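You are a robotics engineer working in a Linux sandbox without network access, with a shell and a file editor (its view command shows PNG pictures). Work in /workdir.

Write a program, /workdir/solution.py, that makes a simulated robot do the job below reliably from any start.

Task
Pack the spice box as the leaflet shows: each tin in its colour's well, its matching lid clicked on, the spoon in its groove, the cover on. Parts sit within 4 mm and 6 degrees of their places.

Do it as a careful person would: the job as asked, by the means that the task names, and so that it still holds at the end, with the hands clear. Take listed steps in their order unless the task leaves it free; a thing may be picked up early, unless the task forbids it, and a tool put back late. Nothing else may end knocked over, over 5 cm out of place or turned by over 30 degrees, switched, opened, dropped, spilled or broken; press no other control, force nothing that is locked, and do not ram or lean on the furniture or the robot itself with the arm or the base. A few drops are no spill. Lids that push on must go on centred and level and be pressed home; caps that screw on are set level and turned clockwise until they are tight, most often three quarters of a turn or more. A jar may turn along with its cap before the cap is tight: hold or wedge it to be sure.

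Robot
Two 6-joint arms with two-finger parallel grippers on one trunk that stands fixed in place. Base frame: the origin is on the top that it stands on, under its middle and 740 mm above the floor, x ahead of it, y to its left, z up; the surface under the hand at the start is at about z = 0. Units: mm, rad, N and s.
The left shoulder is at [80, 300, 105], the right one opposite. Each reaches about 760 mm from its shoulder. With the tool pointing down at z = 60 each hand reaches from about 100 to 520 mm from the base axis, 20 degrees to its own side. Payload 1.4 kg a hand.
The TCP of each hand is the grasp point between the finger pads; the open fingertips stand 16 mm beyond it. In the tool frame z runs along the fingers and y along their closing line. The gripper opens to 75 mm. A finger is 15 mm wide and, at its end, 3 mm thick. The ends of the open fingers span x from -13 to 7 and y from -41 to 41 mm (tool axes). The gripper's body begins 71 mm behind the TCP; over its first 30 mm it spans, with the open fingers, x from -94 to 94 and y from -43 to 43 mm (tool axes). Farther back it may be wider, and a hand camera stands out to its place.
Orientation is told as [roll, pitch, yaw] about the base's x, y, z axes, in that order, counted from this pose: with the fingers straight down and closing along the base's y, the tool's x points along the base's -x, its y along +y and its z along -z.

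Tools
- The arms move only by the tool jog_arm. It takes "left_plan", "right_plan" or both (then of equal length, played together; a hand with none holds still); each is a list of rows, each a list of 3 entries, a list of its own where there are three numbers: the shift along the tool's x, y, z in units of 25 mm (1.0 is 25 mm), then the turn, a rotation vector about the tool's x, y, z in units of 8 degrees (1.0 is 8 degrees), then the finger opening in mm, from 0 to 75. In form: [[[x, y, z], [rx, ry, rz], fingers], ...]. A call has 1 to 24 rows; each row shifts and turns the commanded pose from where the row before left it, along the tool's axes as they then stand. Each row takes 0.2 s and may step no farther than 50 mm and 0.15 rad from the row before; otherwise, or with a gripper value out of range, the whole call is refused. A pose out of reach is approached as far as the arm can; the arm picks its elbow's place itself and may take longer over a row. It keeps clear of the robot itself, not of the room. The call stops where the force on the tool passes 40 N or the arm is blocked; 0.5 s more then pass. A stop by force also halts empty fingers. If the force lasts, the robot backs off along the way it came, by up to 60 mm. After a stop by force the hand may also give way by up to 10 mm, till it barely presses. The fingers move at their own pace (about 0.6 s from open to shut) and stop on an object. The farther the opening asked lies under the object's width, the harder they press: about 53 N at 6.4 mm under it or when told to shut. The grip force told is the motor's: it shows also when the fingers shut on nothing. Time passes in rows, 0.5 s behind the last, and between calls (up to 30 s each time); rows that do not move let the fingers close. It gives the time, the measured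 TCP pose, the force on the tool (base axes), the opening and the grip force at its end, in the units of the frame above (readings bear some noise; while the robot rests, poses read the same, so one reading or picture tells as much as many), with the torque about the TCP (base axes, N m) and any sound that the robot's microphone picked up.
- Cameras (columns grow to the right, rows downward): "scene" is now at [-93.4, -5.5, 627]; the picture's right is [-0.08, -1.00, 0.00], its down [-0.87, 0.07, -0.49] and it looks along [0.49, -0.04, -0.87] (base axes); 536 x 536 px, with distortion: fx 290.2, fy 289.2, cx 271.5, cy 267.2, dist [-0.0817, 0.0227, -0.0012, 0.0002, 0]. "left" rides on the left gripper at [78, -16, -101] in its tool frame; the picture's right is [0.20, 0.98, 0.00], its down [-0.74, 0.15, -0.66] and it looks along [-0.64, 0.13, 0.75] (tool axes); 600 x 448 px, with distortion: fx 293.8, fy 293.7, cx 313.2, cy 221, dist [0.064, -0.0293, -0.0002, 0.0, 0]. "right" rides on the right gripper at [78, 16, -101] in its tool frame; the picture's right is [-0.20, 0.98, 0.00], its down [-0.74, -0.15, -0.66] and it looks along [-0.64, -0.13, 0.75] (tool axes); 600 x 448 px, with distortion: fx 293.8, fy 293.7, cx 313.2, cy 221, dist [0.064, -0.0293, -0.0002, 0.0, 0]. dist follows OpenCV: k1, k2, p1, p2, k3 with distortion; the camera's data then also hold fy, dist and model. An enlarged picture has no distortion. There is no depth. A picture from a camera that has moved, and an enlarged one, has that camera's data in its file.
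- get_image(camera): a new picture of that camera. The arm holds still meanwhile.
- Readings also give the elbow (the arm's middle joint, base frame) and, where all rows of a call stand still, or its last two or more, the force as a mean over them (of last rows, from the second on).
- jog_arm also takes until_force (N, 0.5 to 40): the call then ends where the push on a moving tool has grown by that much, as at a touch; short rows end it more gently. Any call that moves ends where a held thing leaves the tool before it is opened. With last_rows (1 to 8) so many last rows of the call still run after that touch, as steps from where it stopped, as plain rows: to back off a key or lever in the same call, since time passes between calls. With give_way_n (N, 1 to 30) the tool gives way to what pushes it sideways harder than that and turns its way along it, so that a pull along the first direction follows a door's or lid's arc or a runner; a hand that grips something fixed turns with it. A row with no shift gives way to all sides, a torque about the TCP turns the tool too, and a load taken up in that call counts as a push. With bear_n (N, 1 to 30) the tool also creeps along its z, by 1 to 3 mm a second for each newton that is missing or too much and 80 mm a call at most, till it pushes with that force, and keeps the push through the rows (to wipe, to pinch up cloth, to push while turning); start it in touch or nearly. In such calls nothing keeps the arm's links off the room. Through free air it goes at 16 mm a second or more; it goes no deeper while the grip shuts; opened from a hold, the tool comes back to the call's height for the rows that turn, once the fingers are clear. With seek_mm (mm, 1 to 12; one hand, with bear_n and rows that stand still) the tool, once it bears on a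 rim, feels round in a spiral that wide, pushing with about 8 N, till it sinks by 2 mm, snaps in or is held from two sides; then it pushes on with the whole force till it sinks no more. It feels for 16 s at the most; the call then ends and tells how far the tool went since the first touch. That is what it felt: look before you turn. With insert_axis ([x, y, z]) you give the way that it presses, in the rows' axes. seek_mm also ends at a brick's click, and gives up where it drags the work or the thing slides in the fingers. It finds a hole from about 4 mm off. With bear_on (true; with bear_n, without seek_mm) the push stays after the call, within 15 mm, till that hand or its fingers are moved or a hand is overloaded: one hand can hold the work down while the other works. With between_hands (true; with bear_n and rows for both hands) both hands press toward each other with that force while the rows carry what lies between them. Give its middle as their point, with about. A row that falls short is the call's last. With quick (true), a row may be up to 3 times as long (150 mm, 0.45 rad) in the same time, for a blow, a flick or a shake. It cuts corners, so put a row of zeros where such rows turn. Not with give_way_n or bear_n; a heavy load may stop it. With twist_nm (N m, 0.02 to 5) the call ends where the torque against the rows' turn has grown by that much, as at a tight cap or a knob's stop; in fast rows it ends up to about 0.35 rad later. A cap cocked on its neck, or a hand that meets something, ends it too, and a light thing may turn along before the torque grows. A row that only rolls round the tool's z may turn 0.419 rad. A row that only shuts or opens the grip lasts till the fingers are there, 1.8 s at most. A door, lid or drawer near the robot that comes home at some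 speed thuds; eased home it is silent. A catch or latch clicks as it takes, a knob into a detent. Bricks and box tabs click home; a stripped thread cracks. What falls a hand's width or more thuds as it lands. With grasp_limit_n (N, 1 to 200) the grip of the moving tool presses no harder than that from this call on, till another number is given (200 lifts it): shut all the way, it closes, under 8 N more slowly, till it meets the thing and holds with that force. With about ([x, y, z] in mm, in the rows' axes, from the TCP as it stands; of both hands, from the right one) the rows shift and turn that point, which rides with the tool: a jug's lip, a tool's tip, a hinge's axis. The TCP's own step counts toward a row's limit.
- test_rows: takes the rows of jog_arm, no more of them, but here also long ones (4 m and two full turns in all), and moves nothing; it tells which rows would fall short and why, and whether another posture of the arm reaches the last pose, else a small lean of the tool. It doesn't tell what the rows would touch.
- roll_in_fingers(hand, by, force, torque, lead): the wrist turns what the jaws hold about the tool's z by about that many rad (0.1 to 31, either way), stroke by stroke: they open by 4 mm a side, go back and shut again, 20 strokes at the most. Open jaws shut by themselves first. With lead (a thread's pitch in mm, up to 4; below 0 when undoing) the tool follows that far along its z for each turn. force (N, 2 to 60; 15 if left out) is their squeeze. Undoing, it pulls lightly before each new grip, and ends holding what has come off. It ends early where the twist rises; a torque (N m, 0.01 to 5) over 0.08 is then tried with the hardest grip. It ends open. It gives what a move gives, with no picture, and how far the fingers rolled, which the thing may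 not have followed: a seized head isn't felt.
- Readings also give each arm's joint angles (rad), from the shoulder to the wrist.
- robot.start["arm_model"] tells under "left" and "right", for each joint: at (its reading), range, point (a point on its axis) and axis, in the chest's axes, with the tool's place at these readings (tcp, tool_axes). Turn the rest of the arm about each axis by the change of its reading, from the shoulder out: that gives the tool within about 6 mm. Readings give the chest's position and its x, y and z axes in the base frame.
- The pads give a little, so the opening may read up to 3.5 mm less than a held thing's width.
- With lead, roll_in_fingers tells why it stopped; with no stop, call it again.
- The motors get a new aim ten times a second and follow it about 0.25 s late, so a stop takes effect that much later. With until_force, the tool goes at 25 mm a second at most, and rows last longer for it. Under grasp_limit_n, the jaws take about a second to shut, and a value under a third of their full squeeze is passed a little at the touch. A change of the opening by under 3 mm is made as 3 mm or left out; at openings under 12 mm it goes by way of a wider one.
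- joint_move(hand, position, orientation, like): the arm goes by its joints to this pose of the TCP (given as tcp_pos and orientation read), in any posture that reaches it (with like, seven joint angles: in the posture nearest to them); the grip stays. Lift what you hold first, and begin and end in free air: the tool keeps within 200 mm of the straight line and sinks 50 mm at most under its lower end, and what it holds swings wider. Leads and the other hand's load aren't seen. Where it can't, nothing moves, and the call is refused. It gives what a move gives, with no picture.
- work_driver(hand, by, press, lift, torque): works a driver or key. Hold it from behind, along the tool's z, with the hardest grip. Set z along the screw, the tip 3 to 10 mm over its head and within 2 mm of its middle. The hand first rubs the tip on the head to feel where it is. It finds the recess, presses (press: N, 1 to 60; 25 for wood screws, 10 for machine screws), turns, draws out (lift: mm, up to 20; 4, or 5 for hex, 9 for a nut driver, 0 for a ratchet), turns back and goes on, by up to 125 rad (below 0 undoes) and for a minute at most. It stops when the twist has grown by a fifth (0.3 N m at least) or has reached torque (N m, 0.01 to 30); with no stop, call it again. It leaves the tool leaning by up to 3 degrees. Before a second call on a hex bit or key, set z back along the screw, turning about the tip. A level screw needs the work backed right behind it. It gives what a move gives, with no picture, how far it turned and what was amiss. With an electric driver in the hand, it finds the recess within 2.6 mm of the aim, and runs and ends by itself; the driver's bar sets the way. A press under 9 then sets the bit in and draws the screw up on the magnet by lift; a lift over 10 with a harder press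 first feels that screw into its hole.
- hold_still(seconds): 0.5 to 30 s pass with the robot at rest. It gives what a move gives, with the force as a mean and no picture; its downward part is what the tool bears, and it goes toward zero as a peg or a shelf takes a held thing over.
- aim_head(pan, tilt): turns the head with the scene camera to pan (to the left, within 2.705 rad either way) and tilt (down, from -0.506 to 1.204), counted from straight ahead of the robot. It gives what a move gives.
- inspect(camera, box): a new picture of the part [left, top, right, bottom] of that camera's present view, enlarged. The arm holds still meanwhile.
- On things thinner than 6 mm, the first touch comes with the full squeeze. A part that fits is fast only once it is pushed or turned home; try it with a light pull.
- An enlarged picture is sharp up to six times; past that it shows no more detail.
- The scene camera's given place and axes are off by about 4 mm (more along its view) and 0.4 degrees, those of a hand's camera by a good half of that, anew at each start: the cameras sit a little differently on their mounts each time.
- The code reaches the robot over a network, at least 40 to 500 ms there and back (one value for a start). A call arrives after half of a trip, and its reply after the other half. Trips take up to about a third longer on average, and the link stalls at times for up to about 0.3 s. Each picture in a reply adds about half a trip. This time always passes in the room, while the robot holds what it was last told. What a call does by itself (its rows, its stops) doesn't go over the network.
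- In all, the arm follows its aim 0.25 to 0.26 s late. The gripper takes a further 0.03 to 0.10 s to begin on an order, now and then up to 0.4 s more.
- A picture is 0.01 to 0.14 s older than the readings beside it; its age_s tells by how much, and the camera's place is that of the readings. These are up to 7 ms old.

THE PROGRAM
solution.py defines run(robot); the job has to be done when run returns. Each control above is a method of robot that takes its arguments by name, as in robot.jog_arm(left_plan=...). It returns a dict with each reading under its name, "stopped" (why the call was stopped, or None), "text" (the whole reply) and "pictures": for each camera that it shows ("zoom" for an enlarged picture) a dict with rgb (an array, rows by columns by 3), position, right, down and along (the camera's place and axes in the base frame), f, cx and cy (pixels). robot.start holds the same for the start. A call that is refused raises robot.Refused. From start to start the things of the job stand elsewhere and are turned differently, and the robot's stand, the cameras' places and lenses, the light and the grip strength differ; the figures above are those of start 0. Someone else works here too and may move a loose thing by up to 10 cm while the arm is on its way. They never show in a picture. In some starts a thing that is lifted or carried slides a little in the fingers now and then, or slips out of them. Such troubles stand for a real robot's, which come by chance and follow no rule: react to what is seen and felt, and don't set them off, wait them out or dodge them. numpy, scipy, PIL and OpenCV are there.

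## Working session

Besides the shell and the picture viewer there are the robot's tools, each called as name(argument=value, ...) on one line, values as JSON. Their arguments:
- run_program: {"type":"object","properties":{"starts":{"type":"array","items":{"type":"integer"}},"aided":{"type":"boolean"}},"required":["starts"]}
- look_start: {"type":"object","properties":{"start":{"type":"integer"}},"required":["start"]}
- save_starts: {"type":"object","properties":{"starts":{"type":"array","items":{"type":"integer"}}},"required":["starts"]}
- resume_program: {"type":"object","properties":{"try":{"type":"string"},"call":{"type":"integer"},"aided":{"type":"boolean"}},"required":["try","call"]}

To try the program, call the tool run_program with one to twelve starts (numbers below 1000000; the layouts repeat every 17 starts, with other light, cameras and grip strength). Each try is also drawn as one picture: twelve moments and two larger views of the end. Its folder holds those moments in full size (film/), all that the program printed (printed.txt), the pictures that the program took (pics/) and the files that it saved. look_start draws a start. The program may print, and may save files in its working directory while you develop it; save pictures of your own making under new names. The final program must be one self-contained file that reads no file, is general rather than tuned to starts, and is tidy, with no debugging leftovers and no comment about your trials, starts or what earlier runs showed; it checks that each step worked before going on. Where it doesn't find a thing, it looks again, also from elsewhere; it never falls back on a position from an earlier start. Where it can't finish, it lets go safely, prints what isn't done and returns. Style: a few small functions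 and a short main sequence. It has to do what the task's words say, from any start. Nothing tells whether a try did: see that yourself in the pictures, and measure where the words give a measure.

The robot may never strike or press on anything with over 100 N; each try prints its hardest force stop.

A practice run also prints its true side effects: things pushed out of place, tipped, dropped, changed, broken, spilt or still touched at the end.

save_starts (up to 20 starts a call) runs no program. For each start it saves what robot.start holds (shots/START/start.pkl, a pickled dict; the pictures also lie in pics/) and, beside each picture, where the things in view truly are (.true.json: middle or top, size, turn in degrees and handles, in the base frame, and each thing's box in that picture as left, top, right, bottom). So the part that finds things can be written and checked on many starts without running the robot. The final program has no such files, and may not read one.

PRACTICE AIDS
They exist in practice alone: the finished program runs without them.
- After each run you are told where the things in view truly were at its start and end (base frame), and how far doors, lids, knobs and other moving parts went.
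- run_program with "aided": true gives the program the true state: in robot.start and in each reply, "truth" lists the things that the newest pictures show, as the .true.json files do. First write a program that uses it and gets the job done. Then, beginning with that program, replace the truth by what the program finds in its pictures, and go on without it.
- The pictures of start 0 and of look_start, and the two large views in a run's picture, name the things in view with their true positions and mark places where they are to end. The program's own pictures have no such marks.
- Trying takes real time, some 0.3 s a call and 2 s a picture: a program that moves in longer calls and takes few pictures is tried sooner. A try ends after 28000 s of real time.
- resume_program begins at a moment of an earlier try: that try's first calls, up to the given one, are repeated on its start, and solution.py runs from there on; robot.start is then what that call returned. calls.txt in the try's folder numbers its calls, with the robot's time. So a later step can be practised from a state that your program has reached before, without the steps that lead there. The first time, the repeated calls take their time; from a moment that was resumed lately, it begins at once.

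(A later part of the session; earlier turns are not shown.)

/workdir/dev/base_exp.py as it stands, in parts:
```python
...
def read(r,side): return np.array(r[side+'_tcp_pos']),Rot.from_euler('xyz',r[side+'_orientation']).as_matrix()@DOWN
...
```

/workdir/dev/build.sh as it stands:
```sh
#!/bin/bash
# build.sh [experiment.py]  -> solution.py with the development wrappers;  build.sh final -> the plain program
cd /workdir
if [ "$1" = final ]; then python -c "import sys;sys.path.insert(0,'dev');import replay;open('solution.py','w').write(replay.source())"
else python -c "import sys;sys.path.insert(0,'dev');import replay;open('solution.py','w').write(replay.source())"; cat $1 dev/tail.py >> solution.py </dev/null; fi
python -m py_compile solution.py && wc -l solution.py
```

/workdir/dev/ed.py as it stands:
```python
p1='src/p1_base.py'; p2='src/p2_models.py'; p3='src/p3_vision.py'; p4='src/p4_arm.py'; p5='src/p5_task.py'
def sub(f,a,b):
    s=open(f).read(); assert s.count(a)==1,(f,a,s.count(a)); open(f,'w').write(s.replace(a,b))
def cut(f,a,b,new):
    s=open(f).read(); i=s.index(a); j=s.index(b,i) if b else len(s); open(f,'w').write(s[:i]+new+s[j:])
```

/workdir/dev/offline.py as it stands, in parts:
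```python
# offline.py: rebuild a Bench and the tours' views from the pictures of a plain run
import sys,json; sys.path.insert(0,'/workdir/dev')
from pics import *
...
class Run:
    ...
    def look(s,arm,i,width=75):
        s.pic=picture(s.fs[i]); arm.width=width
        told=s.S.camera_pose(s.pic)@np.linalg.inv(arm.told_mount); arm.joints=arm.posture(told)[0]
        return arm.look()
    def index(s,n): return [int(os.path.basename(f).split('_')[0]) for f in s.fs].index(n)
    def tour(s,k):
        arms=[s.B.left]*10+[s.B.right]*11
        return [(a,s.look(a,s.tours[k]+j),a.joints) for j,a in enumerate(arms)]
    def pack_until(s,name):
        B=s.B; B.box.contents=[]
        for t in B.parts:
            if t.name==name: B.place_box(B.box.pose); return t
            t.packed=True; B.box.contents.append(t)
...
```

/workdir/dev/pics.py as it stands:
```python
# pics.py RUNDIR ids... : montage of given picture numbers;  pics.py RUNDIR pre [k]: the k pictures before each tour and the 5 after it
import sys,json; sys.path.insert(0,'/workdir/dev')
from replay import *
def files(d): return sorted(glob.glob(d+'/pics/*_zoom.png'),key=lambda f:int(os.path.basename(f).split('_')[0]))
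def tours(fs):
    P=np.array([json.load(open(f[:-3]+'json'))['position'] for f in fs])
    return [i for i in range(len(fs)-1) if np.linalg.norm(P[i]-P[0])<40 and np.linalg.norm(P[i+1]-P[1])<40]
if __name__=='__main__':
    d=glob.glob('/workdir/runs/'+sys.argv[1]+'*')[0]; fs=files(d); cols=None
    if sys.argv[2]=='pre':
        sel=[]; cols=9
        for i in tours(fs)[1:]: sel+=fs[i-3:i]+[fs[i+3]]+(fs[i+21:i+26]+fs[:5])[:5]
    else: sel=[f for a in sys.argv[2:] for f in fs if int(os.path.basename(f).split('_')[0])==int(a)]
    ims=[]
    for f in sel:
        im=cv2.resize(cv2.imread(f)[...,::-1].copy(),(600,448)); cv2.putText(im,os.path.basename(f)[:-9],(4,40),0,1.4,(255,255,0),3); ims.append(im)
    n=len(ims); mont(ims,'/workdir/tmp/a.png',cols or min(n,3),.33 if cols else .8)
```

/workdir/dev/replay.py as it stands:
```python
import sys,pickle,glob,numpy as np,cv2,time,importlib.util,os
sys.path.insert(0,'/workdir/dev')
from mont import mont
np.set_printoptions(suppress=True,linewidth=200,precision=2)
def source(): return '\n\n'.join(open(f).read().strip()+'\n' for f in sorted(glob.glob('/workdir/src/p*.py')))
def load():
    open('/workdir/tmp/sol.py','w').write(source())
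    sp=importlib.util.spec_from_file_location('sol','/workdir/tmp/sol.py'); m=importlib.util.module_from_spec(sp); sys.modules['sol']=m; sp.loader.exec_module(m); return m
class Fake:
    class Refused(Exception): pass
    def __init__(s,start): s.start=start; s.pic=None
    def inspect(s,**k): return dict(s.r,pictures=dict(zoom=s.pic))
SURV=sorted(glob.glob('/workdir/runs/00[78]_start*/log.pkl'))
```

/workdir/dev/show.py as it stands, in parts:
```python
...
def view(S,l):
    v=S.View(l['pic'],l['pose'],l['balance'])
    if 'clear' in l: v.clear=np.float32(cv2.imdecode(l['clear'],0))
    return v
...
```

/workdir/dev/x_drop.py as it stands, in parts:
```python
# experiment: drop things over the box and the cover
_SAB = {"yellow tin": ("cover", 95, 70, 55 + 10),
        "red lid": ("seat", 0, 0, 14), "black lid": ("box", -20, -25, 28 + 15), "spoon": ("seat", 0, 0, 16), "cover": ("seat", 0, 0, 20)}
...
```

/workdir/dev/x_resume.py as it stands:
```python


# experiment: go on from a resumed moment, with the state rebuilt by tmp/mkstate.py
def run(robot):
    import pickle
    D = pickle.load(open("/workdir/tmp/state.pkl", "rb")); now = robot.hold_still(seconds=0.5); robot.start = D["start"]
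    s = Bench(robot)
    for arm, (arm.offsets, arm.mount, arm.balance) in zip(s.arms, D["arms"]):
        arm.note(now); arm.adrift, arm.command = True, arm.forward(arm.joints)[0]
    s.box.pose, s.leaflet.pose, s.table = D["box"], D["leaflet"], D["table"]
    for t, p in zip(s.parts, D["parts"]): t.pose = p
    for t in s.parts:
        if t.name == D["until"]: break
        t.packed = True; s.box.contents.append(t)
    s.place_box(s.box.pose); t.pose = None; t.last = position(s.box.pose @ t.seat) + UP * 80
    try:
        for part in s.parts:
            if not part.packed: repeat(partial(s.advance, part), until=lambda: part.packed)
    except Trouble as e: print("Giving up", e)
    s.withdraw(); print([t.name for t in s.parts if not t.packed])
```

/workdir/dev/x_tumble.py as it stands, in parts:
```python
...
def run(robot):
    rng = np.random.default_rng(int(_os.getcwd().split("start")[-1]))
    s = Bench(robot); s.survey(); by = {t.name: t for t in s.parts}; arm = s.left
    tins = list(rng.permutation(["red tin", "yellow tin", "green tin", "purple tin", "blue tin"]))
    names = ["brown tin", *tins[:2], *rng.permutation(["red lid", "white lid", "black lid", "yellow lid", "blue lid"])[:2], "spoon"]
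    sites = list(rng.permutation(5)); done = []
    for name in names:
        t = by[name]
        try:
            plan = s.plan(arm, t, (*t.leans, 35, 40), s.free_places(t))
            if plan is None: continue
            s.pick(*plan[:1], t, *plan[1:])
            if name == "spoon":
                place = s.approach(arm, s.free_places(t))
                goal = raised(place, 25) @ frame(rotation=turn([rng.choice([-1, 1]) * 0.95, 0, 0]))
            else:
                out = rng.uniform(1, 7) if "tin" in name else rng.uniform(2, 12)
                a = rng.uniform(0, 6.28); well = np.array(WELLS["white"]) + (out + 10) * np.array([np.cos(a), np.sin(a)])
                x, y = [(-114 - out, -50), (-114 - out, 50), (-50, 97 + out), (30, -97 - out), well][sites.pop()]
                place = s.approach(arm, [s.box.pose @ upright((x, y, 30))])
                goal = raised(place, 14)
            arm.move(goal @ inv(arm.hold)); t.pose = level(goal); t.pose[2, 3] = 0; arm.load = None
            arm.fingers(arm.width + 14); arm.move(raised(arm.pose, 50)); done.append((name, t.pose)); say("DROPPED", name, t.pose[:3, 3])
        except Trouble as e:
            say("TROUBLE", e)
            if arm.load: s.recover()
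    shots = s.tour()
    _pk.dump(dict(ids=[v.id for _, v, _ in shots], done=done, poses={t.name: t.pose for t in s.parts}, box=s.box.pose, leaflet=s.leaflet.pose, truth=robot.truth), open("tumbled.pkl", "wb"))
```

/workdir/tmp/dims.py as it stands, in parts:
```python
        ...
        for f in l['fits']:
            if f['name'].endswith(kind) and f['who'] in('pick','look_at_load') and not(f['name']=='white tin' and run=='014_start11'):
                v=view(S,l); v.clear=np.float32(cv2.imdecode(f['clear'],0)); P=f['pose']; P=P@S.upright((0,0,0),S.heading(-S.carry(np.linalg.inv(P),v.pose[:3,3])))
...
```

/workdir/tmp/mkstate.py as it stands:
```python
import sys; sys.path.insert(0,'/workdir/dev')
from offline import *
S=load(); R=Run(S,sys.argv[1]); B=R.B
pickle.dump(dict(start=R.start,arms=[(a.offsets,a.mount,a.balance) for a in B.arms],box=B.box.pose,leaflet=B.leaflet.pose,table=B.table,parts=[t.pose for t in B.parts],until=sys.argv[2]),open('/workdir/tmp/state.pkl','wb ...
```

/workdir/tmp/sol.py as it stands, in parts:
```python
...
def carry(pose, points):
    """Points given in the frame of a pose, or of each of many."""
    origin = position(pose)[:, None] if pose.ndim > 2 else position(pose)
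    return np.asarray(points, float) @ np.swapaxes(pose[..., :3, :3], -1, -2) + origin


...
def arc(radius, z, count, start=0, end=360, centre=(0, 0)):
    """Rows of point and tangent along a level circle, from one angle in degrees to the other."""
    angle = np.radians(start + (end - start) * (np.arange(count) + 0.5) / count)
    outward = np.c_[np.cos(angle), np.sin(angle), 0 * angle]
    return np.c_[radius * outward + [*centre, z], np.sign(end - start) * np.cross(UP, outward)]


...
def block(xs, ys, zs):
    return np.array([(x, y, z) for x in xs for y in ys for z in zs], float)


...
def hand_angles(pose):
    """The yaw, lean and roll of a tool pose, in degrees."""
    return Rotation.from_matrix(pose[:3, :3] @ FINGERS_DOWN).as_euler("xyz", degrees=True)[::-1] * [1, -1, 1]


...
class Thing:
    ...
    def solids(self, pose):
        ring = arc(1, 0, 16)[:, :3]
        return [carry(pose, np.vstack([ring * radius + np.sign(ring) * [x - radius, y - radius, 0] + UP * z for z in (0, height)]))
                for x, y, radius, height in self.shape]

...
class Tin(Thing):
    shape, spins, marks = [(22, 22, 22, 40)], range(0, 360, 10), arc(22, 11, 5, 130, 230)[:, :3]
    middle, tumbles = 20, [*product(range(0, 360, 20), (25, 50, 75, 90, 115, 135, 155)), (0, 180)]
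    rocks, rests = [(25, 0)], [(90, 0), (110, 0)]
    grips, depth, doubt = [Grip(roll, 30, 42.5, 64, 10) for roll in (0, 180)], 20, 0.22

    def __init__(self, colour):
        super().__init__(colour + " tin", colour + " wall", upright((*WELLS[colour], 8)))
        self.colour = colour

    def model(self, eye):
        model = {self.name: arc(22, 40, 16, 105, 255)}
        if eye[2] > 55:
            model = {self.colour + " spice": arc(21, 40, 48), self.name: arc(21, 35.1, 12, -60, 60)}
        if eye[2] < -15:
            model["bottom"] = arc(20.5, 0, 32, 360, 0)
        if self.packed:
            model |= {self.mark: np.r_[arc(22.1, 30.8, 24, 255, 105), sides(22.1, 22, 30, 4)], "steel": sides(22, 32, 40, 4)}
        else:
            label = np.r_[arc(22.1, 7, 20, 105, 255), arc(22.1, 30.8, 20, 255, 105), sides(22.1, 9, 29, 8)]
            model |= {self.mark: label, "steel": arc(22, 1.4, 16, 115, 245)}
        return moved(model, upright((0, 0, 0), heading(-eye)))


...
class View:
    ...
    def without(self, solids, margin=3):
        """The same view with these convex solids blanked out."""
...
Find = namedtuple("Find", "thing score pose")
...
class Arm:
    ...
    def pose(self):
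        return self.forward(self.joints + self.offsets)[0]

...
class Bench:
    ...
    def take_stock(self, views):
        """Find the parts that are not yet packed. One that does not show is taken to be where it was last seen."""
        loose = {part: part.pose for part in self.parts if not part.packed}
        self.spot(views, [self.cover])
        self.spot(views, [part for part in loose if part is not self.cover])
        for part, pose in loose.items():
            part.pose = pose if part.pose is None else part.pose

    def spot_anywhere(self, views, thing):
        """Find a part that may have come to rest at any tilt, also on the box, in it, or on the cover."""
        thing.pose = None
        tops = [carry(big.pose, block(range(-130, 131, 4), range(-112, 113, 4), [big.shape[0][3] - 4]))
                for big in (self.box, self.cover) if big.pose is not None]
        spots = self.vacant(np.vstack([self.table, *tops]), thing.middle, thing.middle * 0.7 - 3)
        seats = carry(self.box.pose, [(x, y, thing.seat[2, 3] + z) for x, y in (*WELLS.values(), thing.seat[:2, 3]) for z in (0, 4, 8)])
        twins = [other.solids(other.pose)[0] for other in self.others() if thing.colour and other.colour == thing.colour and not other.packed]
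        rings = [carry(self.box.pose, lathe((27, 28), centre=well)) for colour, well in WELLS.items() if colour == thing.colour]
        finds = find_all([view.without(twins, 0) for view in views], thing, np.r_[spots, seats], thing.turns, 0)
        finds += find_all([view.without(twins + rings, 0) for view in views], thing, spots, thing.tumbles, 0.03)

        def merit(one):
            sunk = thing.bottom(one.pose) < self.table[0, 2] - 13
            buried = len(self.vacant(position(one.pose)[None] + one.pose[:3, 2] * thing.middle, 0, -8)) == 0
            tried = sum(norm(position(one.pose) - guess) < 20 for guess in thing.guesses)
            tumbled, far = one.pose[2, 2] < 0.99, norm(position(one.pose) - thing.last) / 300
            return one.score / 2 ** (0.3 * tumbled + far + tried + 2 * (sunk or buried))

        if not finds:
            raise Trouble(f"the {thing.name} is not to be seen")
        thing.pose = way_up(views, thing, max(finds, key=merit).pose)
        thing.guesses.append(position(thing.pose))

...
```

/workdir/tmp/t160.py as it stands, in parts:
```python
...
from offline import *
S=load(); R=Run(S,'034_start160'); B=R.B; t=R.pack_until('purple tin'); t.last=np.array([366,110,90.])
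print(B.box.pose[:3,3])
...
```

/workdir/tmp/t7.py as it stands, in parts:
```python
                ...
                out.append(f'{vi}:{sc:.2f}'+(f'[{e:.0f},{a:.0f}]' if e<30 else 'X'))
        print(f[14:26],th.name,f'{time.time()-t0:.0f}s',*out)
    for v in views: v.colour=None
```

```bash
cd /workdir && cat > tmp/treg.py <<'E'
import sys; sys.path.insert(0,'/workdir/dev')
from offline import *
cv2.setNumThreads(1)
S=load(); fa=S.find_all; got=[]
def find_all(*a):
    r=fa(*a); got.append(list(r)); return r
S.find_all=find_all
V=['both']; m0=S.Tin.model
def model(s,eye):
    m=m0(s,eye)
    if eye[2]<-15:
        m[s.colour+' spice']=S.arc(20.5,0,32); m['bottom']=S.arc(20.5,0,32,360,0)
        if V[0]=='neg': del m['bottom']
    return m
S.Tin.model=model
CASES={'034_start160':[(1,'purple tin',(366,120)),(0,'blue tin',None)],'034_start157':[(1,'brown tin',(370,280)),(0,'blue tin',None)],'034_start161':[(1,'yellow tin',(450,170)),(0,'white tin',None)],'033_start152':[(2,'blue tin',None),(0,'white tin',None)]}
def report(tag,B,views,t):
  for V[0] in ('neg','both'):
    got.clear(); t.guesses=[]; old=t.pose; B.spot_anywhere(views,t)
    def best(fs):
        if not fs: return '-'
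        o=max(fs,key=lambda o:o.score); return f'{o.score:.2f}@{S.carry(o.pose,S.UP*20)[:2].round().astype(int)}/{np.degrees(np.arccos(o.pose[2,2])):.0f}'
    print(tag,f'{V[0]:4} {t.name:11}',S.carry(t.pose,S.UP*20).round(),t.pose[:3,2],f'up {best(got[0])} tumbled {best([o for o in got[1] if o.pose[2,2]>-.2])} flipped {best([o for o in got[1] if o.pose[2,2]<=-.2])}',flush=True); t.pose=old
for run in sys.argv[1:]:
    R=Run(S,run); B=R.B; by={t.name:t for t in B.parts}
    for k,name,last in sorted(CASES[run]):
        t=R.pack_until(name) if k else by[name]; views=[v for _,v,_ in R.tour(k)]
        if k: B.take_stock(views)
        if last: t.last=np.r_[last,90]
        report(run[-3:]+f' {k}',B,views,t)
E
export OMP_NUM_THREADS=1 OPENBLAS_NUM_THREADS=1; (python tmp/treg.py 034_start160 034_start157 > tmp/r1.txt 2>&1 & sleep 2; python tmp/treg.py 034_start161 033_start152 > tmp/r2.txt 2>&1; wait); cat tmp/r1.txt tmp/r2.txt; python dev/pics.py 034_start161 165 167 169 209 217 220 221 222 223 224 225 226 227
```

```text
160 0 neg  blue tin    [143. 281.  38.] [-0.01 -0.03  1.  ] up 0.18@[143 281]/2 tumbled 0.08@[  44 -265]/76 flipped 0.25@[154 291]/158
160 0 both blue tin    [143. 281.  38.] [-0.01 -0.03  1.  ] up 0.18@[143 281]/2 tumbled 0.13@[  42 -294]/88 flipped 0.18@[152 289]/156
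160 1 neg  purple tin  [351. 160.  41.] [ 0.81  0.13 -0.57] up 0.11@[357  97]/3 tumbled 0.13@[  32 -310]/76 flipped 0.18@[351 160]/125
160 1 both purple tin  [352. 161.  40.] [ 0.69  0.17 -0.7 ] up 0.11@[357  97]/3 tumbled 0.13@[  32 -310]/76 flipped 0.20@[352 161]/135
157 0 neg  blue tin    [250. 359.  23.] [-0.   -0.03  1.  ] up 0.27@[250 359]/2 tumbled 0.06@[494 111]/88 flipped 0.26@[253 361]/169
157 0 both blue tin    [251. 358.  22.] [-0.02  0.01  1.  ] up 0.27@[250 359]/2 tumbled 0.27@[251 358]/1 flipped 0.05@[377 105]/173
157 1 neg  brown tin   [475. 118.  19.] [-0.86 -0.33 -0.38] up 0.20@[437 105]/3 tumbled 0.24@[141 509]/95 flipped 0.26@[475 118]/112
157 1 both brown tin   [471. 121.  22.] [-0.85 -0.36 -0.39] up 0.20@[437 105]/3 tumbled 0.24@[141 509]/95 flipped 0.24@[471 121]/113
161 0 neg  white tin   [ 405. -402.   24.] [0.   0.02 1.  ] up 0.24@[ 405 -402]/1 tumbled 0.17@[221 479]/88 flipped 0.20@[411 -58]/171
161 0 both white tin   [ 405. -402.   24.] [0.   0.02 1.  ] up 0.24@[ 405 -402]/1 tumbled 0.21@[ 317 -547]/27 flipped 0.14@[ 79 351]/114
161 1 neg  yellow tin  [458. 173.  33.] [ 0.61 -0.6   0.52] up 0.12@[448 169]/2 tumbled 0.17@[458 173]/59 flipped 0.06@[255  31]/143
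161 1 both yellow tin  [458. 173.  33.] [ 0.61 -0.6   0.52] up 0.12@[448 169]/2 tumbled 0.17@[458 173]/59 flipped 0.07@[253  32]/136
152 0 neg  white tin   [ 415. -409.   14.] [0.01 0.03 1.  ] up 0.27@[ 415 -409]/2 tumbled 0.28@[ 416 -409]/3 flipped 0.09@[ 259 -232]/120
152 0 both white tin   [ 415. -409.   14.] [0.01 0.03 1.  ] up 0.27@[ 415 -409]/2 tumbled 0.28@[ 416 -409]/3 flipped 0.08@[ 510 -169]/121
152 2 neg  blue tin    [292. 368.  23.] [-0.05 -0.04  1.  ] up 0.28@[292 367]/2 tumbled 0.30@[292 368]/4 flipped 0.21@[297 372]/165
152 2 both blue tin    [293. 367.  23.] [-0.1  -0.04  0.99] up 0.28@[292 367]/2 tumbled 0.30@[293 367]/6 flipped 0.21@[294 370]/172
```

View /workdir/tmp/a.png

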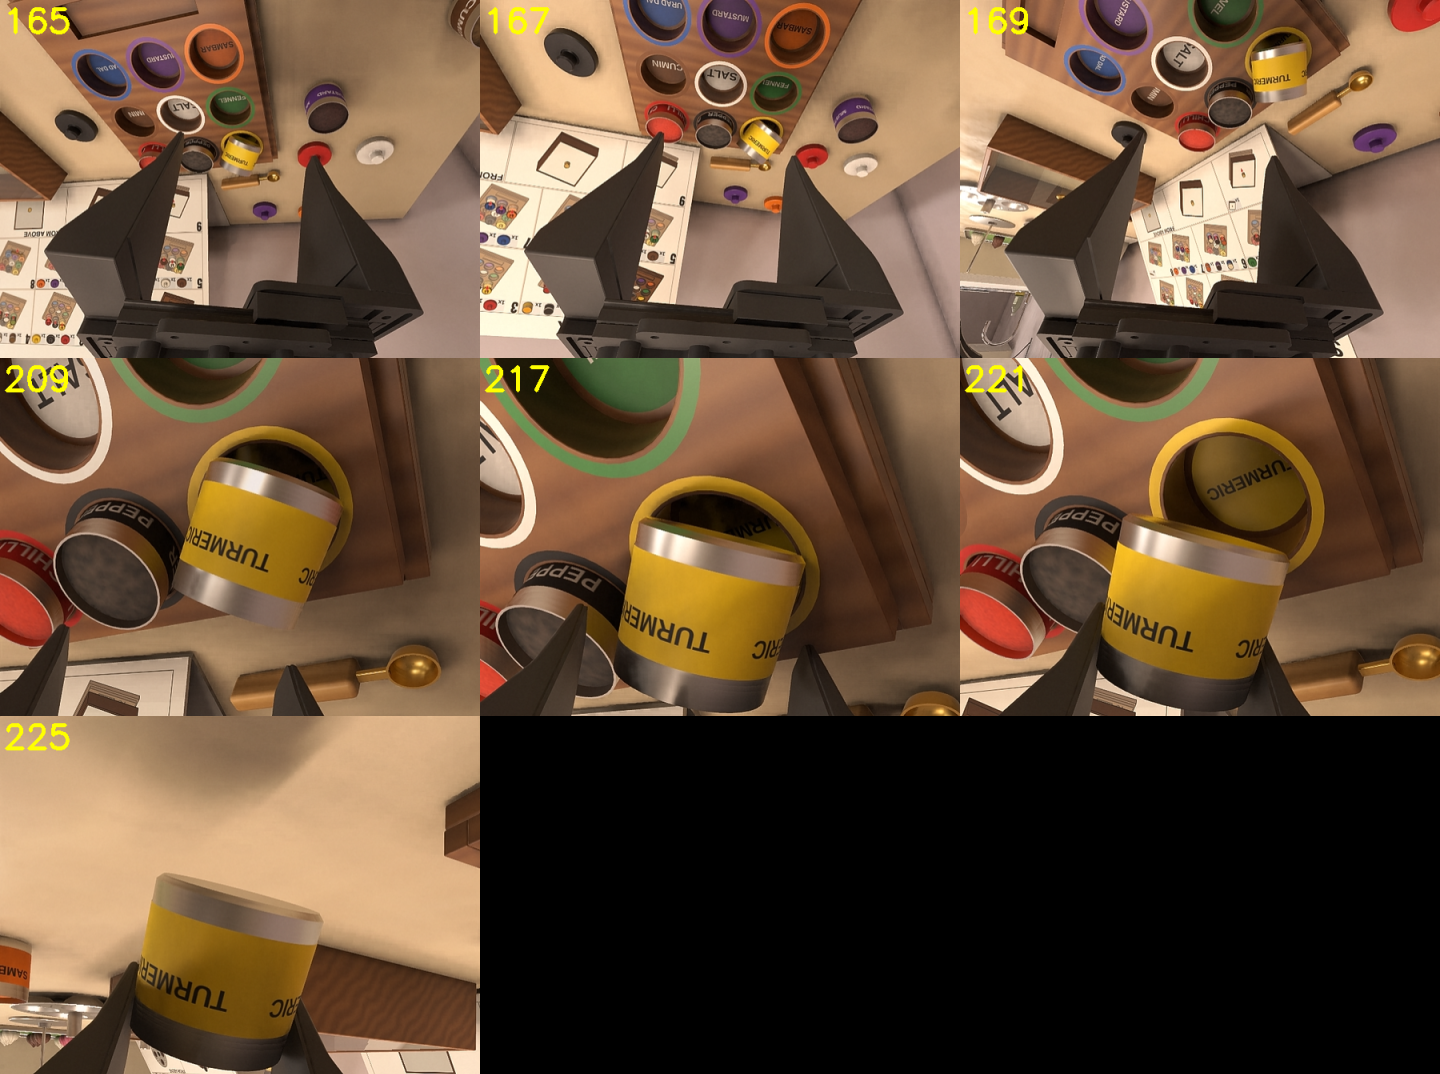

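```bash
cd /workdir && python - <<'E'
import sys; sys.path.insert(0,'dev')
from ed import *
sub(p2,'''    middle, tumbles = 20, [*product(range(0, 360, 20), (25, 50, 75, 90, 115, 135, 155)), (0, 180)]
''','''    middle, tumbles = 20, list(product(range(0, 360, 20), (25, 50, 75, 90)))
''')
sub(p2,'''        if eye[2] < -15:
            model["bottom"] = arc(20.5, 0, 32, 360, 0)
''','''        if eye[2] < -15:  # its bottom shows steel, and no spice
            model |= {"bottom": arc(20.5, 0, 32, 360, 0), self.colour + " spice": arc(20.5, 0, 32)}
''')
s=open('tmp/treg.py').read()
s=s.replace(",(0,'white tin',None)]","]").replace("(370,280)),(0,'blue tin',None)]","(370,280))]")
s=s.replace("; t.pose=old\n","; t.pose=old\n    print('      ',*[best([o]) for o in sorted(got[0]+got[1],key=lambda o:-o.score)[:9]],flush=True)\n")
open('tmp/treg.py','w').write(s)
E
export OMP_NUM_THREADS=1 OPENBLAS_NUM_THREADS=1; (python tmp/treg.py 034_start160 033_start152 > tmp/r1.txt 2>&1 & sleep 2; python tmp/treg.py 034_start161 034_start157 > tmp/r2.txt 2>&1; wait); cat tmp/r1.txt tmp/r2.txt
```

```text
160 0 neg  blue tin    [143. 281.  38.] [-0.01 -0.03  1.  ] up 0.18@[143 281]/2 tumbled 0.14@[157 296]/92 flipped 0.05@[358 104]/142
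       0.18@[143 281]/2 0.14@[157 296]/92 0.12@[630 265]/97 0.12@[630 264]/95 0.09@[359  37]/2 0.09@[360  37]/2 0.09@[360  37]/1 0.09@[360  37]/2 0.09@[360  37]/2
160 0 both blue tin    [145. 283.  30.] [-0.15 -0.1   0.98] up 0.18@[143 281]/2 tumbled 0.25@[145 283]/10 flipped 0.05@[376 104]/154
       0.25@[145 283]/10 0.18@[143 281]/2 0.13@[  42 -294]/88 0.09@[359  37]/2 0.09@[360  37]/2 0.09@[360  37]/1 0.09@[360  37]/2 0.09@[360  37]/2 0.09@[360  37]/0
160 1 neg  purple tin  [353. 161.  41.] [ 0.86  0.13 -0.5 ] up 0.11@[357  97]/3 tumbled 0.13@[  32 -310]/76 flipped 0.18@[353 161]/120
       0.18@[353 161]/120 0.13@[  32 -310]/76 0.12@[351 160]/59 0.11@[352 161]/90 0.11@[357  97]/3 0.10@[357  96]/0 0.09@[357  98]/2 0.09@[357  98]/1 0.09@[357  97]/1
160 1 both purple tin  [352. 161.  40.] [ 0.69  0.16 -0.71] up 0.11@[357  97]/3 tumbled 0.13@[  32 -310]/76 flipped 0.19@[352 161]/135
       0.19@[352 161]/135 0.13@[  32 -310]/76 0.12@[351 160]/59 0.12@[345 168]/135 0.11@[357  97]/3 0.10@[357  96]/0 0.09@[357  98]/2 0.09@[357  98]/1 0.09@[357  97]/1
152 2 neg  blue tin    [293. 367.  23.] [-0.1  -0.04  0.99] up 0.28@[292 367]/2 tumbled 0.30@[293 367]/6 flipped 0.06@[  39 -299]/114
       0.30@[293 367]/6 0.30@[292 368]/4 0.28@[292 367]/2 0.27@[293 368]/2 0.15@[294 365]/42 0.12@[533  23]/27 0.12@[359  45]/1 0.11@[358  44]/1 0.11@[362  46]/2
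152 2 both blue tin    [293. 367.  23.] [-0.1  -0.04  0.99] up 0.28@[292 367]/2 tumbled 0.30@[293 367]/6 flipped -
       0.30@[293 367]/6 0.30@[292 368]/4 0.28@[292 367]/2 0.27@[293 368]/2 0.17@[295 371]/21 0.12@[533  23]/27 0.12@[359  45]/1 0.11@[358  44]/1 0.11@[362  46]/2
161 1 neg  yellow tin  [449. 153.  44.] [ 0.75 -0.4   0.52] up 0.12@[448 169]/2 tumbled 0.19@[449 153]/59 flipped 0.05@[ 290 -353]/110
       0.19@[449 153]/59 0.17@[458 173]/59 0.12@[448 169]/2 0.11@[454 171]/2 0.11@[447 169]/1 0.11@[459 165]/66 0.11@[ 255 -304]/70 0.11@[447 173]/3 0.10@[450 170]/1
161 1 both yellow tin  [449. 153.  44.] [ 0.75 -0.4   0.52] up 0.12@[448 169]/2 tumbled 0.19@[449 153]/59 flipped -
       0.19@[449 153]/59 0.17@[458 173]/59 0.12@[448 169]/2 0.11@[454 171]/2 0.11@[447 169]/1 0.11@[447 173]/3 0.10@[450 170]/1 0.10@[452 170]/1 0.09@[ 256 -302]/69
157 1 neg  brown tin   [475. 118.  19.] [-0.86 -0.33 -0.38] up 0.20@[437 105]/3 tumbled 0.24@[141 509]/95 flipped 0.26@[475 118]/112
       0.26@[475 118]/112 0.24@[141 509]/95 0.20@[437 105]/3 0.12@[439 104]/18 0.12@[430 127]/83 0.12@[418 107]/1 0.11@[146 493]/0 0.11@[ 422 -326]/84 0.10@[427 100]/71
157 1 both brown tin   [471. 121.  22.] [-0.85 -0.36 -0.39] up 0.20@[437 105]/3 tumbled 0.24@[141 509]/95 flipped 0.24@[471 121]/113
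       0.24@[141 509]/95 0.24@[471 121]/113 0.20@[437 105]/3 0.15@[423 110]/69 0.12@[439 104]/18 0.12@[430 105]/84 0.12@[418 107]/1 0.11@[146 493]/0 0.11@[ 422 -326]/84
```

```bash
cd /workdir && cat > tmp/t157.py <<'E'
import sys; sys.path.insert(0,'/workdir/dev')
from offline import *
S=load(); R=Run(S,'034_start157'); B=R.B; t=R.pack_until('brown tin'); print(R.tours,[os.path.basename(R.fs[i]) for i in R.tours])
views=[v for _,v,_ in R.tour(1)]; B.take_stock(views)
print({p.name:None if p.pose is None else p.pose[:2,3].round().tolist() for p in B.parts if not p.packed})
R.look(B.left,R.index(327)); print('hand',B.left.pose[:3,3],S.hand_angles(B.left.pose)); t.last=B.left.pose[:3,3]+[0,0,50]
f0=S.find
def find(view,thing,spots,turns):
    o=f0(view,thing,spots,turns)
    if len(turns)>1:
        n=f0(view,thing,spots[np.linalg.norm((spots-t.last)[:,:2],axis=1)<40],turns)
        print(*[f'{x.score:.2f} {S.carry(x.pose,S.UP*20).round()} {x.pose[:3,2]} |' if x.pose is not None else '- |' for x in (o,n)])
    return o
S.find=find; B.spot_anywhere(views,t); print(S.carry(t.pose,S.UP*20))
E
python tmp/t157.py
```

```text
[0, 79, 239] ['005_zoom.png', '274_zoom.png', '842_zoom.png']
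{'brown tin': [349.0, 367.0], 'white tin': [444.0, -382.0], 'green tin': [292.0, 253.0], 'brown lid': [526.0, -389.0], 'white lid': [527.0, 399.0], 'green lid': [152.0, -80.0], 'blue tin': [253.0, 360.0], 'purple tin': [445.0, 277.0], 'orange tin': [149.0, -375.0], 'blue lid': [200.0, 86.0], 'purple lid': [606.0, 274.0], 'orange lid': [678.0, 352.0], 'spoon': [623.0, 182.0], 'cover': [414.0, -238.0]}
hand [382.02 249.62  25.75] [ 28.34  10.98 -11.24]
0.11 [353. 186.  46.] [-0.01 -1.   -0.  ] | 0.46 [391. 253.  20.] [-0.9  -0.43  0.03] |
0.00 [ 286. -262.   68.] [-0.1  -0.74  0.66] | - |
0.10 [333.  53.  42.] [-0.31 -0.95  0.01] | - |
0.13 [465. 135.  35.] [-0.34 -0.94 -0.01] | 0.54 [391. 254.  21.] [-0.9  -0.44  0.01] |
0.07 [472. 137.  35.] [-0.18  0.98 -0.  ] | 0.25 [392. 254.  20.] [-0.84 -0.54  0.01] |
0.17 [481. 197.  43.] [ 0.13 -0.96  0.26] | - |
0.02 [528. 202.  61.] [ 0.24  0.97 -0.  ] | - |
- | - |
0.32 [138. 528.  19.] [ 0.99  0.17 -0.01] | 0.21 [390. 256.  23.] [-0.83 -0.55  0.01] |
0.33 [473. 209.  43.] [-0.   -0.96  0.29] | 0.44 [401. 252.   9.] [-0.86 -0.5  -0.05] |
0.06 [286. -18.  58.] [-0.45  0.86  0.25] | - |
0.06 [293.  55.  43.] [ 0.64 -0.77  0.01] | - |
0.15 [443. 120.  41.] [-0.57  0.82  0.03] | 0.14 [374. 220.  42.] [-0.25  0.74  0.63] |
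0.11 [442. 106.  47.] [ 0.74 -0.17  0.65] | 0.27 [377. 221.  44.] [-0.95 -0.32 -0.01] |
0.23 [420. 114.  48.] [0.95 0.02 0.3 ] | 0.21 [389. 242.  22.] [0.02 0.43 0.9 ] |
0.02 [ 295. -212.   78.] [ 0.62 -0.43  0.65] | - |
0.13 [ 497. -323.   71.] [ 0.75 -0.03  0.66] | - |
0.04 [ 318. -335.   58.] [-0.03  0.76  0.65] | - |
0.26 [ 422. -324.   64.] [-0.03 -1.    0.05] | - |
0.05 [ 273. -300.   79.] [-0.58 -0.82  0.01] | - |
0.05 [ 291. -308.   66.] [0.14 0.99 0.03] | - |
[472.88 125.34  20.71]
```

```bash
cd /workdir && python - <<'E'
import sys; sys.path.insert(0,'dev')
from ed import *
sub(p5,'''        tops = [carry(big.pose, block(range(-130, 131, 4), range(-112, 113, 4), [big.shape[0][3] - 4]))
                for big in (self.box, self.cover) if big.pose is not None]
''','''        bigs = [big for big in (self.box, self.cover) if big.pose is not None]
        tops = [carry(big.pose, block(range(-130, 131, 4), range(-112, 113, 4), [big.shape[0][3] - 4])) for big in bigs]
''')
sub(p5,'''        finds = find_all([view.without(twins, 0) for view in views], thing, np.r_[spots, seats], thing.turns, 0)
        finds += find_all([view.without(twins + rings, 0) for view in views], thing, spots, thing.tumbles, 0.03)
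''','''        woods = [big.solids(big.pose)[0] for big in bigs]
        finds = find_all([view.without(twins, 0) for view in views], thing, np.r_[spots, seats], thing.turns, 0)
        finds += find_all([view.without(twins + rings, 0) for view in views], thing, spots, thing.tumbles, 0.03)
        finds += find_all([view.without(twins + woods, 0) for view in views], thing, spots, thing.turns + thing.tumbles, 0.03)
''')
E
cat > tmp/treg.py <<'E'
import sys; sys.path.insert(0,'/workdir/dev')
from offline import *
cv2.setNumThreads(1)
S=load(); fa=S.find_all; got=[]
def find_all(*a):
    r=fa(*a); got.append(list(r)); return r
S.find_all=find_all
CASES={'034_start160':[(1,'purple tin',(366,120))],'034_start157':[(1,'brown tin',(370,280)),(2,'cover',None)],'034_start158':[(2,'green tin',(290,200))],'034_start161':[(1,'yellow tin',(450,170)),(2,'brown tin',None)],'034_start156':[(0,'white tin',None),(0,'spoon',None),(0,'brown lid',None),(0,'white lid',None),(1,'black tin',None)],'033_start152':[(2,'blue tin',None),(3,'orange lid',None),(4,'cover',None)]}
def report(tag,B,views,t):
    got.clear(); t.guesses=[]; old=t.pose; t0=time.time(); B.spot_anywhere(views,t)
    def best(fs):
        if not fs: return '-'
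        o=max(fs,key=lambda o:o.score); return f'{o.score:.2f}@{S.carry(o.pose,S.UP*t.middle).round().astype(int)}/{np.degrees(np.arccos(o.pose[2,2])):.0f}'
    print(tag,f'{t.name:11}',best([S.Find(t,0,t.pose)])[4:],'|',*[best(g) for g in got],f'{time.time()-t0:.0f}s',flush=True); t.pose=old
    for v in views: v.maps.clear()
for run in sys.argv[1:]:
    R=Run(S,run); B=R.B; by={t.name:t for t in B.parts}
    for k,name,last in CASES[run]:
        t=R.pack_until(name) if k else by[name]; views=[v for _,v,_ in R.tour(k)]
        if k: B.take_stock(views)
        if last: t.last=np.r_[last,90]
        report(run[-3:]+f' {k}',B,views,t)
E
export OMP_NUM_THREADS=1 OPENBLAS_NUM_THREADS=1; (python tmp/treg.py 034_start160 033_start152 034_start161 034_start158 > tmp/r1.txt 2>&1 & sleep 2; python tmp/treg.py 034_start157 034_start156 > tmp/r2.txt 2>&1; wait); cat tmp/r1.txt tmp/r2.txt
```

```text
160 1 purple tin  @[352 161  40]/134 | 0.11@[357  97  37]/3 0.19@[352 161  40]/134 0.13@[  32 -310   32]/76 6s
152 2 blue tin    @[293 367  23]/6 | 0.28@[292 367  22]/2 0.30@[293 367  23]/6 0.30@[292 368  23]/4 5s
152 3 orange lid  @[194  -2   6]/5 | 0.55@[194  -2   7]/1 0.56@[194  -2   6]/5 0.56@[194  -2   7]/6 5s
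152 4 cover       @[ 287 -121   28]/1 | 0.26@[ 287 -121   28]/1 - 0.26@[ 287 -121   27]/1 11s
161 1 yellow tin  @[449 153  44]/59 | 0.12@[448 169  31]/2 0.19@[449 153  44]/59 0.05@[ 570 -383   -5]/132 9s
161 2 brown tin   @[338 370  15]/2 | 0.43@[339 370  14]/2 0.29@[113 530  23]/92 0.43@[338 370  15]/2 14s
158 2 green tin   @[298 175  43]/7 | 0.39@[300 177  43]/1 0.41@[298 175  43]/7 0.06@[  49 -322   18]/83 3s
157 1 brown tin   @[391 253  22]/91 | 0.20@[437 105   8]/3 0.24@[473 125  21]/117 0.36@[391 253  22]/91 16s
157 2 cover       @[ 273 -156   29]/1 | 0.30@[ 273 -156   29]/1 - 0.28@[ 272 -157   30]/1 10s
156 0 white tin   @[ 398 -382   21]/0 | 0.30@[ 398 -382   21]/0 0.18@[224 479  20]/85 0.29@[ 403 -382   12]/2 37s
156 0 spoon       @[554 174   0]/1 | 0.56@[554 174   0]/1 0.49@[555 174  -1]/95 0.54@[555 173  -1]/6 37s
156 0 brown lid   @[ 481 -387   -5]/6 | 0.46@[ 482 -387   -7]/2 0.47@[ 481 -387   -5]/6 0.48@[ 481 -387   -6]/6 9s
156 0 white lid   @[511 382   2]/4 | 0.50@[511 382   2]/1 0.51@[511 382   2]/4 0.51@[511 382   2]/4 9s
156 1 black tin   @[ 350 -389   15]/5 | 0.38@[ 351 -389   15]/1 0.37@[ 351 -390   13]/4 0.39@[ 350 -389   15]/5 8s
```

```bash
cd /workdir && dev/build.sh dev/x_resume.py
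```

```text
1437 solution.py
```

resume_program(try="034_start160", call=523)

```text
start 160: the program ran to its end; ended at 1211 s after 474 calls; force stops 0; side effects: none; picture: runs/038_start160/film.png
truly, at the start (base frame, mm): spice box middle [408.0, 111.0, 14.0], turned -88.0 degrees; yellow turmeric tin middle [358.0, 273.0, 20.0], turned -104.0 degrees; black pepper tin middle [373.0, -383.0, 20.0], turned -93.0 degrees; red chilli tin middle [437.0, 396.0, 20.0], turned -74.0 degrees; green fennel tin middle [266.0, 284.0, 20.0], turned -107.0 degrees; white salt tin middle [442.0, -388.0, 20.0], turned -112.0 degrees; brown cumin tin middle [359.0, 367.0, 20.0], turned -74.0 degrees; orange sambar tin middle [225.0, -288.0, 20.0], turned -54.0 degrees; purple mustard tin middle [442.0, 271.0, 20.0], turned -90.0 degrees; blue dal tin middle [155.0, 284.0, 20.0], turned -54.0 degrees; spice box cover middle [404.0, -230.0, 40.0], turned -92.0 degrees; yellow tin lid middle [221.0, 187.0, 12.0], turned 32.0 degrees; black tin lid middle [478.0, -65.0, 12.0], turned 30.0 degrees; red tin lid middle [511.0, 264.0, 12.0], turned 4.0 degrees; green tin lid middle [142.0, -127.0, 12.0], turned 34.0 degrees; white tin lid middle [514.0, 374.0, 12.0], turned -13.0 degrees
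truly, at the end (base frame, mm): 
Setback: the purple tin is not in the fingers.
Setback: the purple tin does not go home.
Setback: the purple tin is not where it was.
Setback: the purple tin does not go home.
Setback: the purple tin does not go home.
Setback: the purple tin is not where it was.
Setback: the purple tin does not go home.
Setback: the purple tin is not where it was.
Giving up ten attempts were not enough
['purple tin', 'orange tin', 'blue lid', 'purple lid', 'orange lid', 'spoon', 'cover']
```

```bash
cd /workdir && grep -E "anywhere|  pick|look_at |TROUBLE|let_go|set_down purple|seat purple" runs/038_start160/out.txt | grep -v -E "test_rows|move " | cut -c1-150 | head -40; ids=$(grep -E "fit look_at" runs/038_start160/out.txt | grep -o " v[0-9]*" | tr -d ' v' | head -16); python dev/show.py 038_ $ids
```

```text
 640.7 #48    anywhere purple tin mid [352.1 161.5  39.9] axis [ 0.7  0.2 -0.6] tilt 130 views 0-20
 668.8 #50   pick left purple tin [339.8 159.   56. ] yaw 13 lean 10 roll -1
 671.7 #52       fit look_at purple tin v21 0.87/132 sc0.24 d [-0.4 -1.8  2. ] [ 5.9 -4.8 -3.6] at [336.7 156.6  54.8]
 673.1 #54       fit look_at purple tin v22 0.93/141 sc0.24 d [ 0.1 -0.4 -0.3] [-5.2 -1.3  4. ] at [336.8 156.2  54.5]
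 674.4 #56       fit look_at purple tin v23 0.84/128 sc0.16 d [ 0.1  0.1 -0.6] [ 1.8  0.5 -1.4] at [336.9 156.2  53.9]
 677.4 #59   set_down purple tin
 688.5 #65   let_go yaw -96 lean 47 roll 5 in box [-153.7 -209.1   14.4] F [-0.2, -0.6, 3.2]
 755.3 #113    anywhere purple tin mid [ 207.7 -125.9   24.3] axis [-0.  -1.  -0.1] tilt 93 views 26-46
 755.3 #114   pick right purple tin [ 207.3 -142.5   27.1] yaw 90 lean 33 roll -2
 778.8 #116       fit look_at purple tin v47 0.94/124 sc0.50 d [ 2.1  1.8 -1.5] [-3.4  1.2 -0.8] at [ 210.3 -104.1   23.8]
 780.1 #118       fit look_at purple tin v48 0.91/120 sc0.54 d [0.8 0.9 0.7] [-0.5 -9.8  0.1] at [ 211.1 -103.2   24.5]
 781.3 #120       fit look_at purple tin v49 0.92/121 sc0.51 d [ 2.1  0.3 -0.4] [ 0.  -1.7 -0.2] at [ 213.1 -102.9   24.1]
 784.2 #123   set_down purple tin
 792.8 #128   let_go yaw 103 lean -30 roll -7 in box [-154.3 -210.3    3.8] F [0.5, 2.6, 8.6]
 802.5 #133   pick left purple tin [ 201.8 -106.6   56.4] yaw -69 lean 20 roll 0
 807.0 #135       fit look_at purple tin v52 0.97/128 sc0.67 d [-12.2 -12.2 -11.4] [ 0.   1.  -1.1] at [ 190.8 -121.9    2.7]
 808.6 #137       fit look_at purple tin v53 0.97/128 sc0.65 d [-0.1 -0.4 -0.3] [ 0.   0.  -1.9] at [ 190.7 -122.3    2.4]
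 809.9 #139       fit look_at purple tin v54 0.98/130 sc0.64 d [ 0.9  0.4 -0.7] [ 0.   0.2 -0.5] at [ 191.6 -121.9    1.7]
 812.7 #142   seat purple tin
 816.3 #144 TROUBLE the purple tin is not in the fingers
 879.0 #190    anywhere purple tin mid [339.3 -90.1  23.5] axis [0.  0.1 1. ] tilt 5 views 56-76
 898.9 #192   pick left purple tin [339.1 -85.4  45.5] yaw -66 lean 23 roll -4
 903.3 #194       fit look_at purple tin v77 0.59/78 sc0.32 d [-4.   1.6  3.4] [ 2.  -2.5  0.3] at [334.4 -90.1   7. ]
 904.9 #196       fit look_at purple tin v78 0.54/71 sc0.18 d [ 1.3 -1.6 -4. ] [ 0.2 -1.   3.6] at [335.7 -91.7   3.1]
 906.4 #198       fit look_at purple tin v79 0.55/73 sc0.36 d [-0.5  0.6  3.2] [-0.5 -0.1 -6.3] at [335.2 -91.    6.3]
 907.5 #200       fit look_at purple tin v80 0.49/65 sc0.39 d [ 1.8  0.1 -2.3] [ 1.4  1.1 -0.3] at [337.1 -90.9   4. ]
 908.7 #202       fit look_at purple tin v81 0.50/66 sc0.36 d [ 0.7  0.1 -0.8] [ 0.2  0.5 -3.5] at [337.8 -90.8   3.1]
 911.8 #205   seat purple tin
 944.8 #240 TROUBLE the purple tin does not go home
 945.8 #241   set_down purple tin
 951.6 #246   let_go yaw -79 lean 25 roll -3 in box [-160.8 -197.8   -9.5] F [-0.4, 1.1, 7.9]
 955.5 #250   pick left purple tin [197.7 -98.1  44.6] yaw -69 lean 20 roll -0
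 957.1 #252       fit look_at purple tin v95 0.58/76 sc0.32 d [-2.5  1.8  1. ] [-0.4  0.7  0.2] at [196.3 -99.3   3.4]
 957.1 #253 TROUBLE the purple tin is not where it was
 957.1 #254   pick left purple tin [196.8 -98.1  41.9] yaw -69 lean 19 roll -1
 959.2 #256       fit look_at purple tin v97 0.75/99 sc0.35 d [1.6 1.2 0.4] [-0.   0.4 -3.9] at [199.  -99.7   0. ]
 960.7 #258       fit look_at purple tin v98 0.67/88 sc0.37 d [ 0.  -1.   0.9] [ 0.5 -0.2  6.6] at [ 199.  -100.7    0.9]
 962.0 #260       fit look_at purple tin v99 0.61/81 sc0.37 d [-1.9 -0.4  0.7] [ 0.5  0.9 -9.1] at [ 197.1 -101.1    1.6]
 965.0 #263   seat purple tin
1000.5 #301 TROUBLE the purple tin does not go home
```

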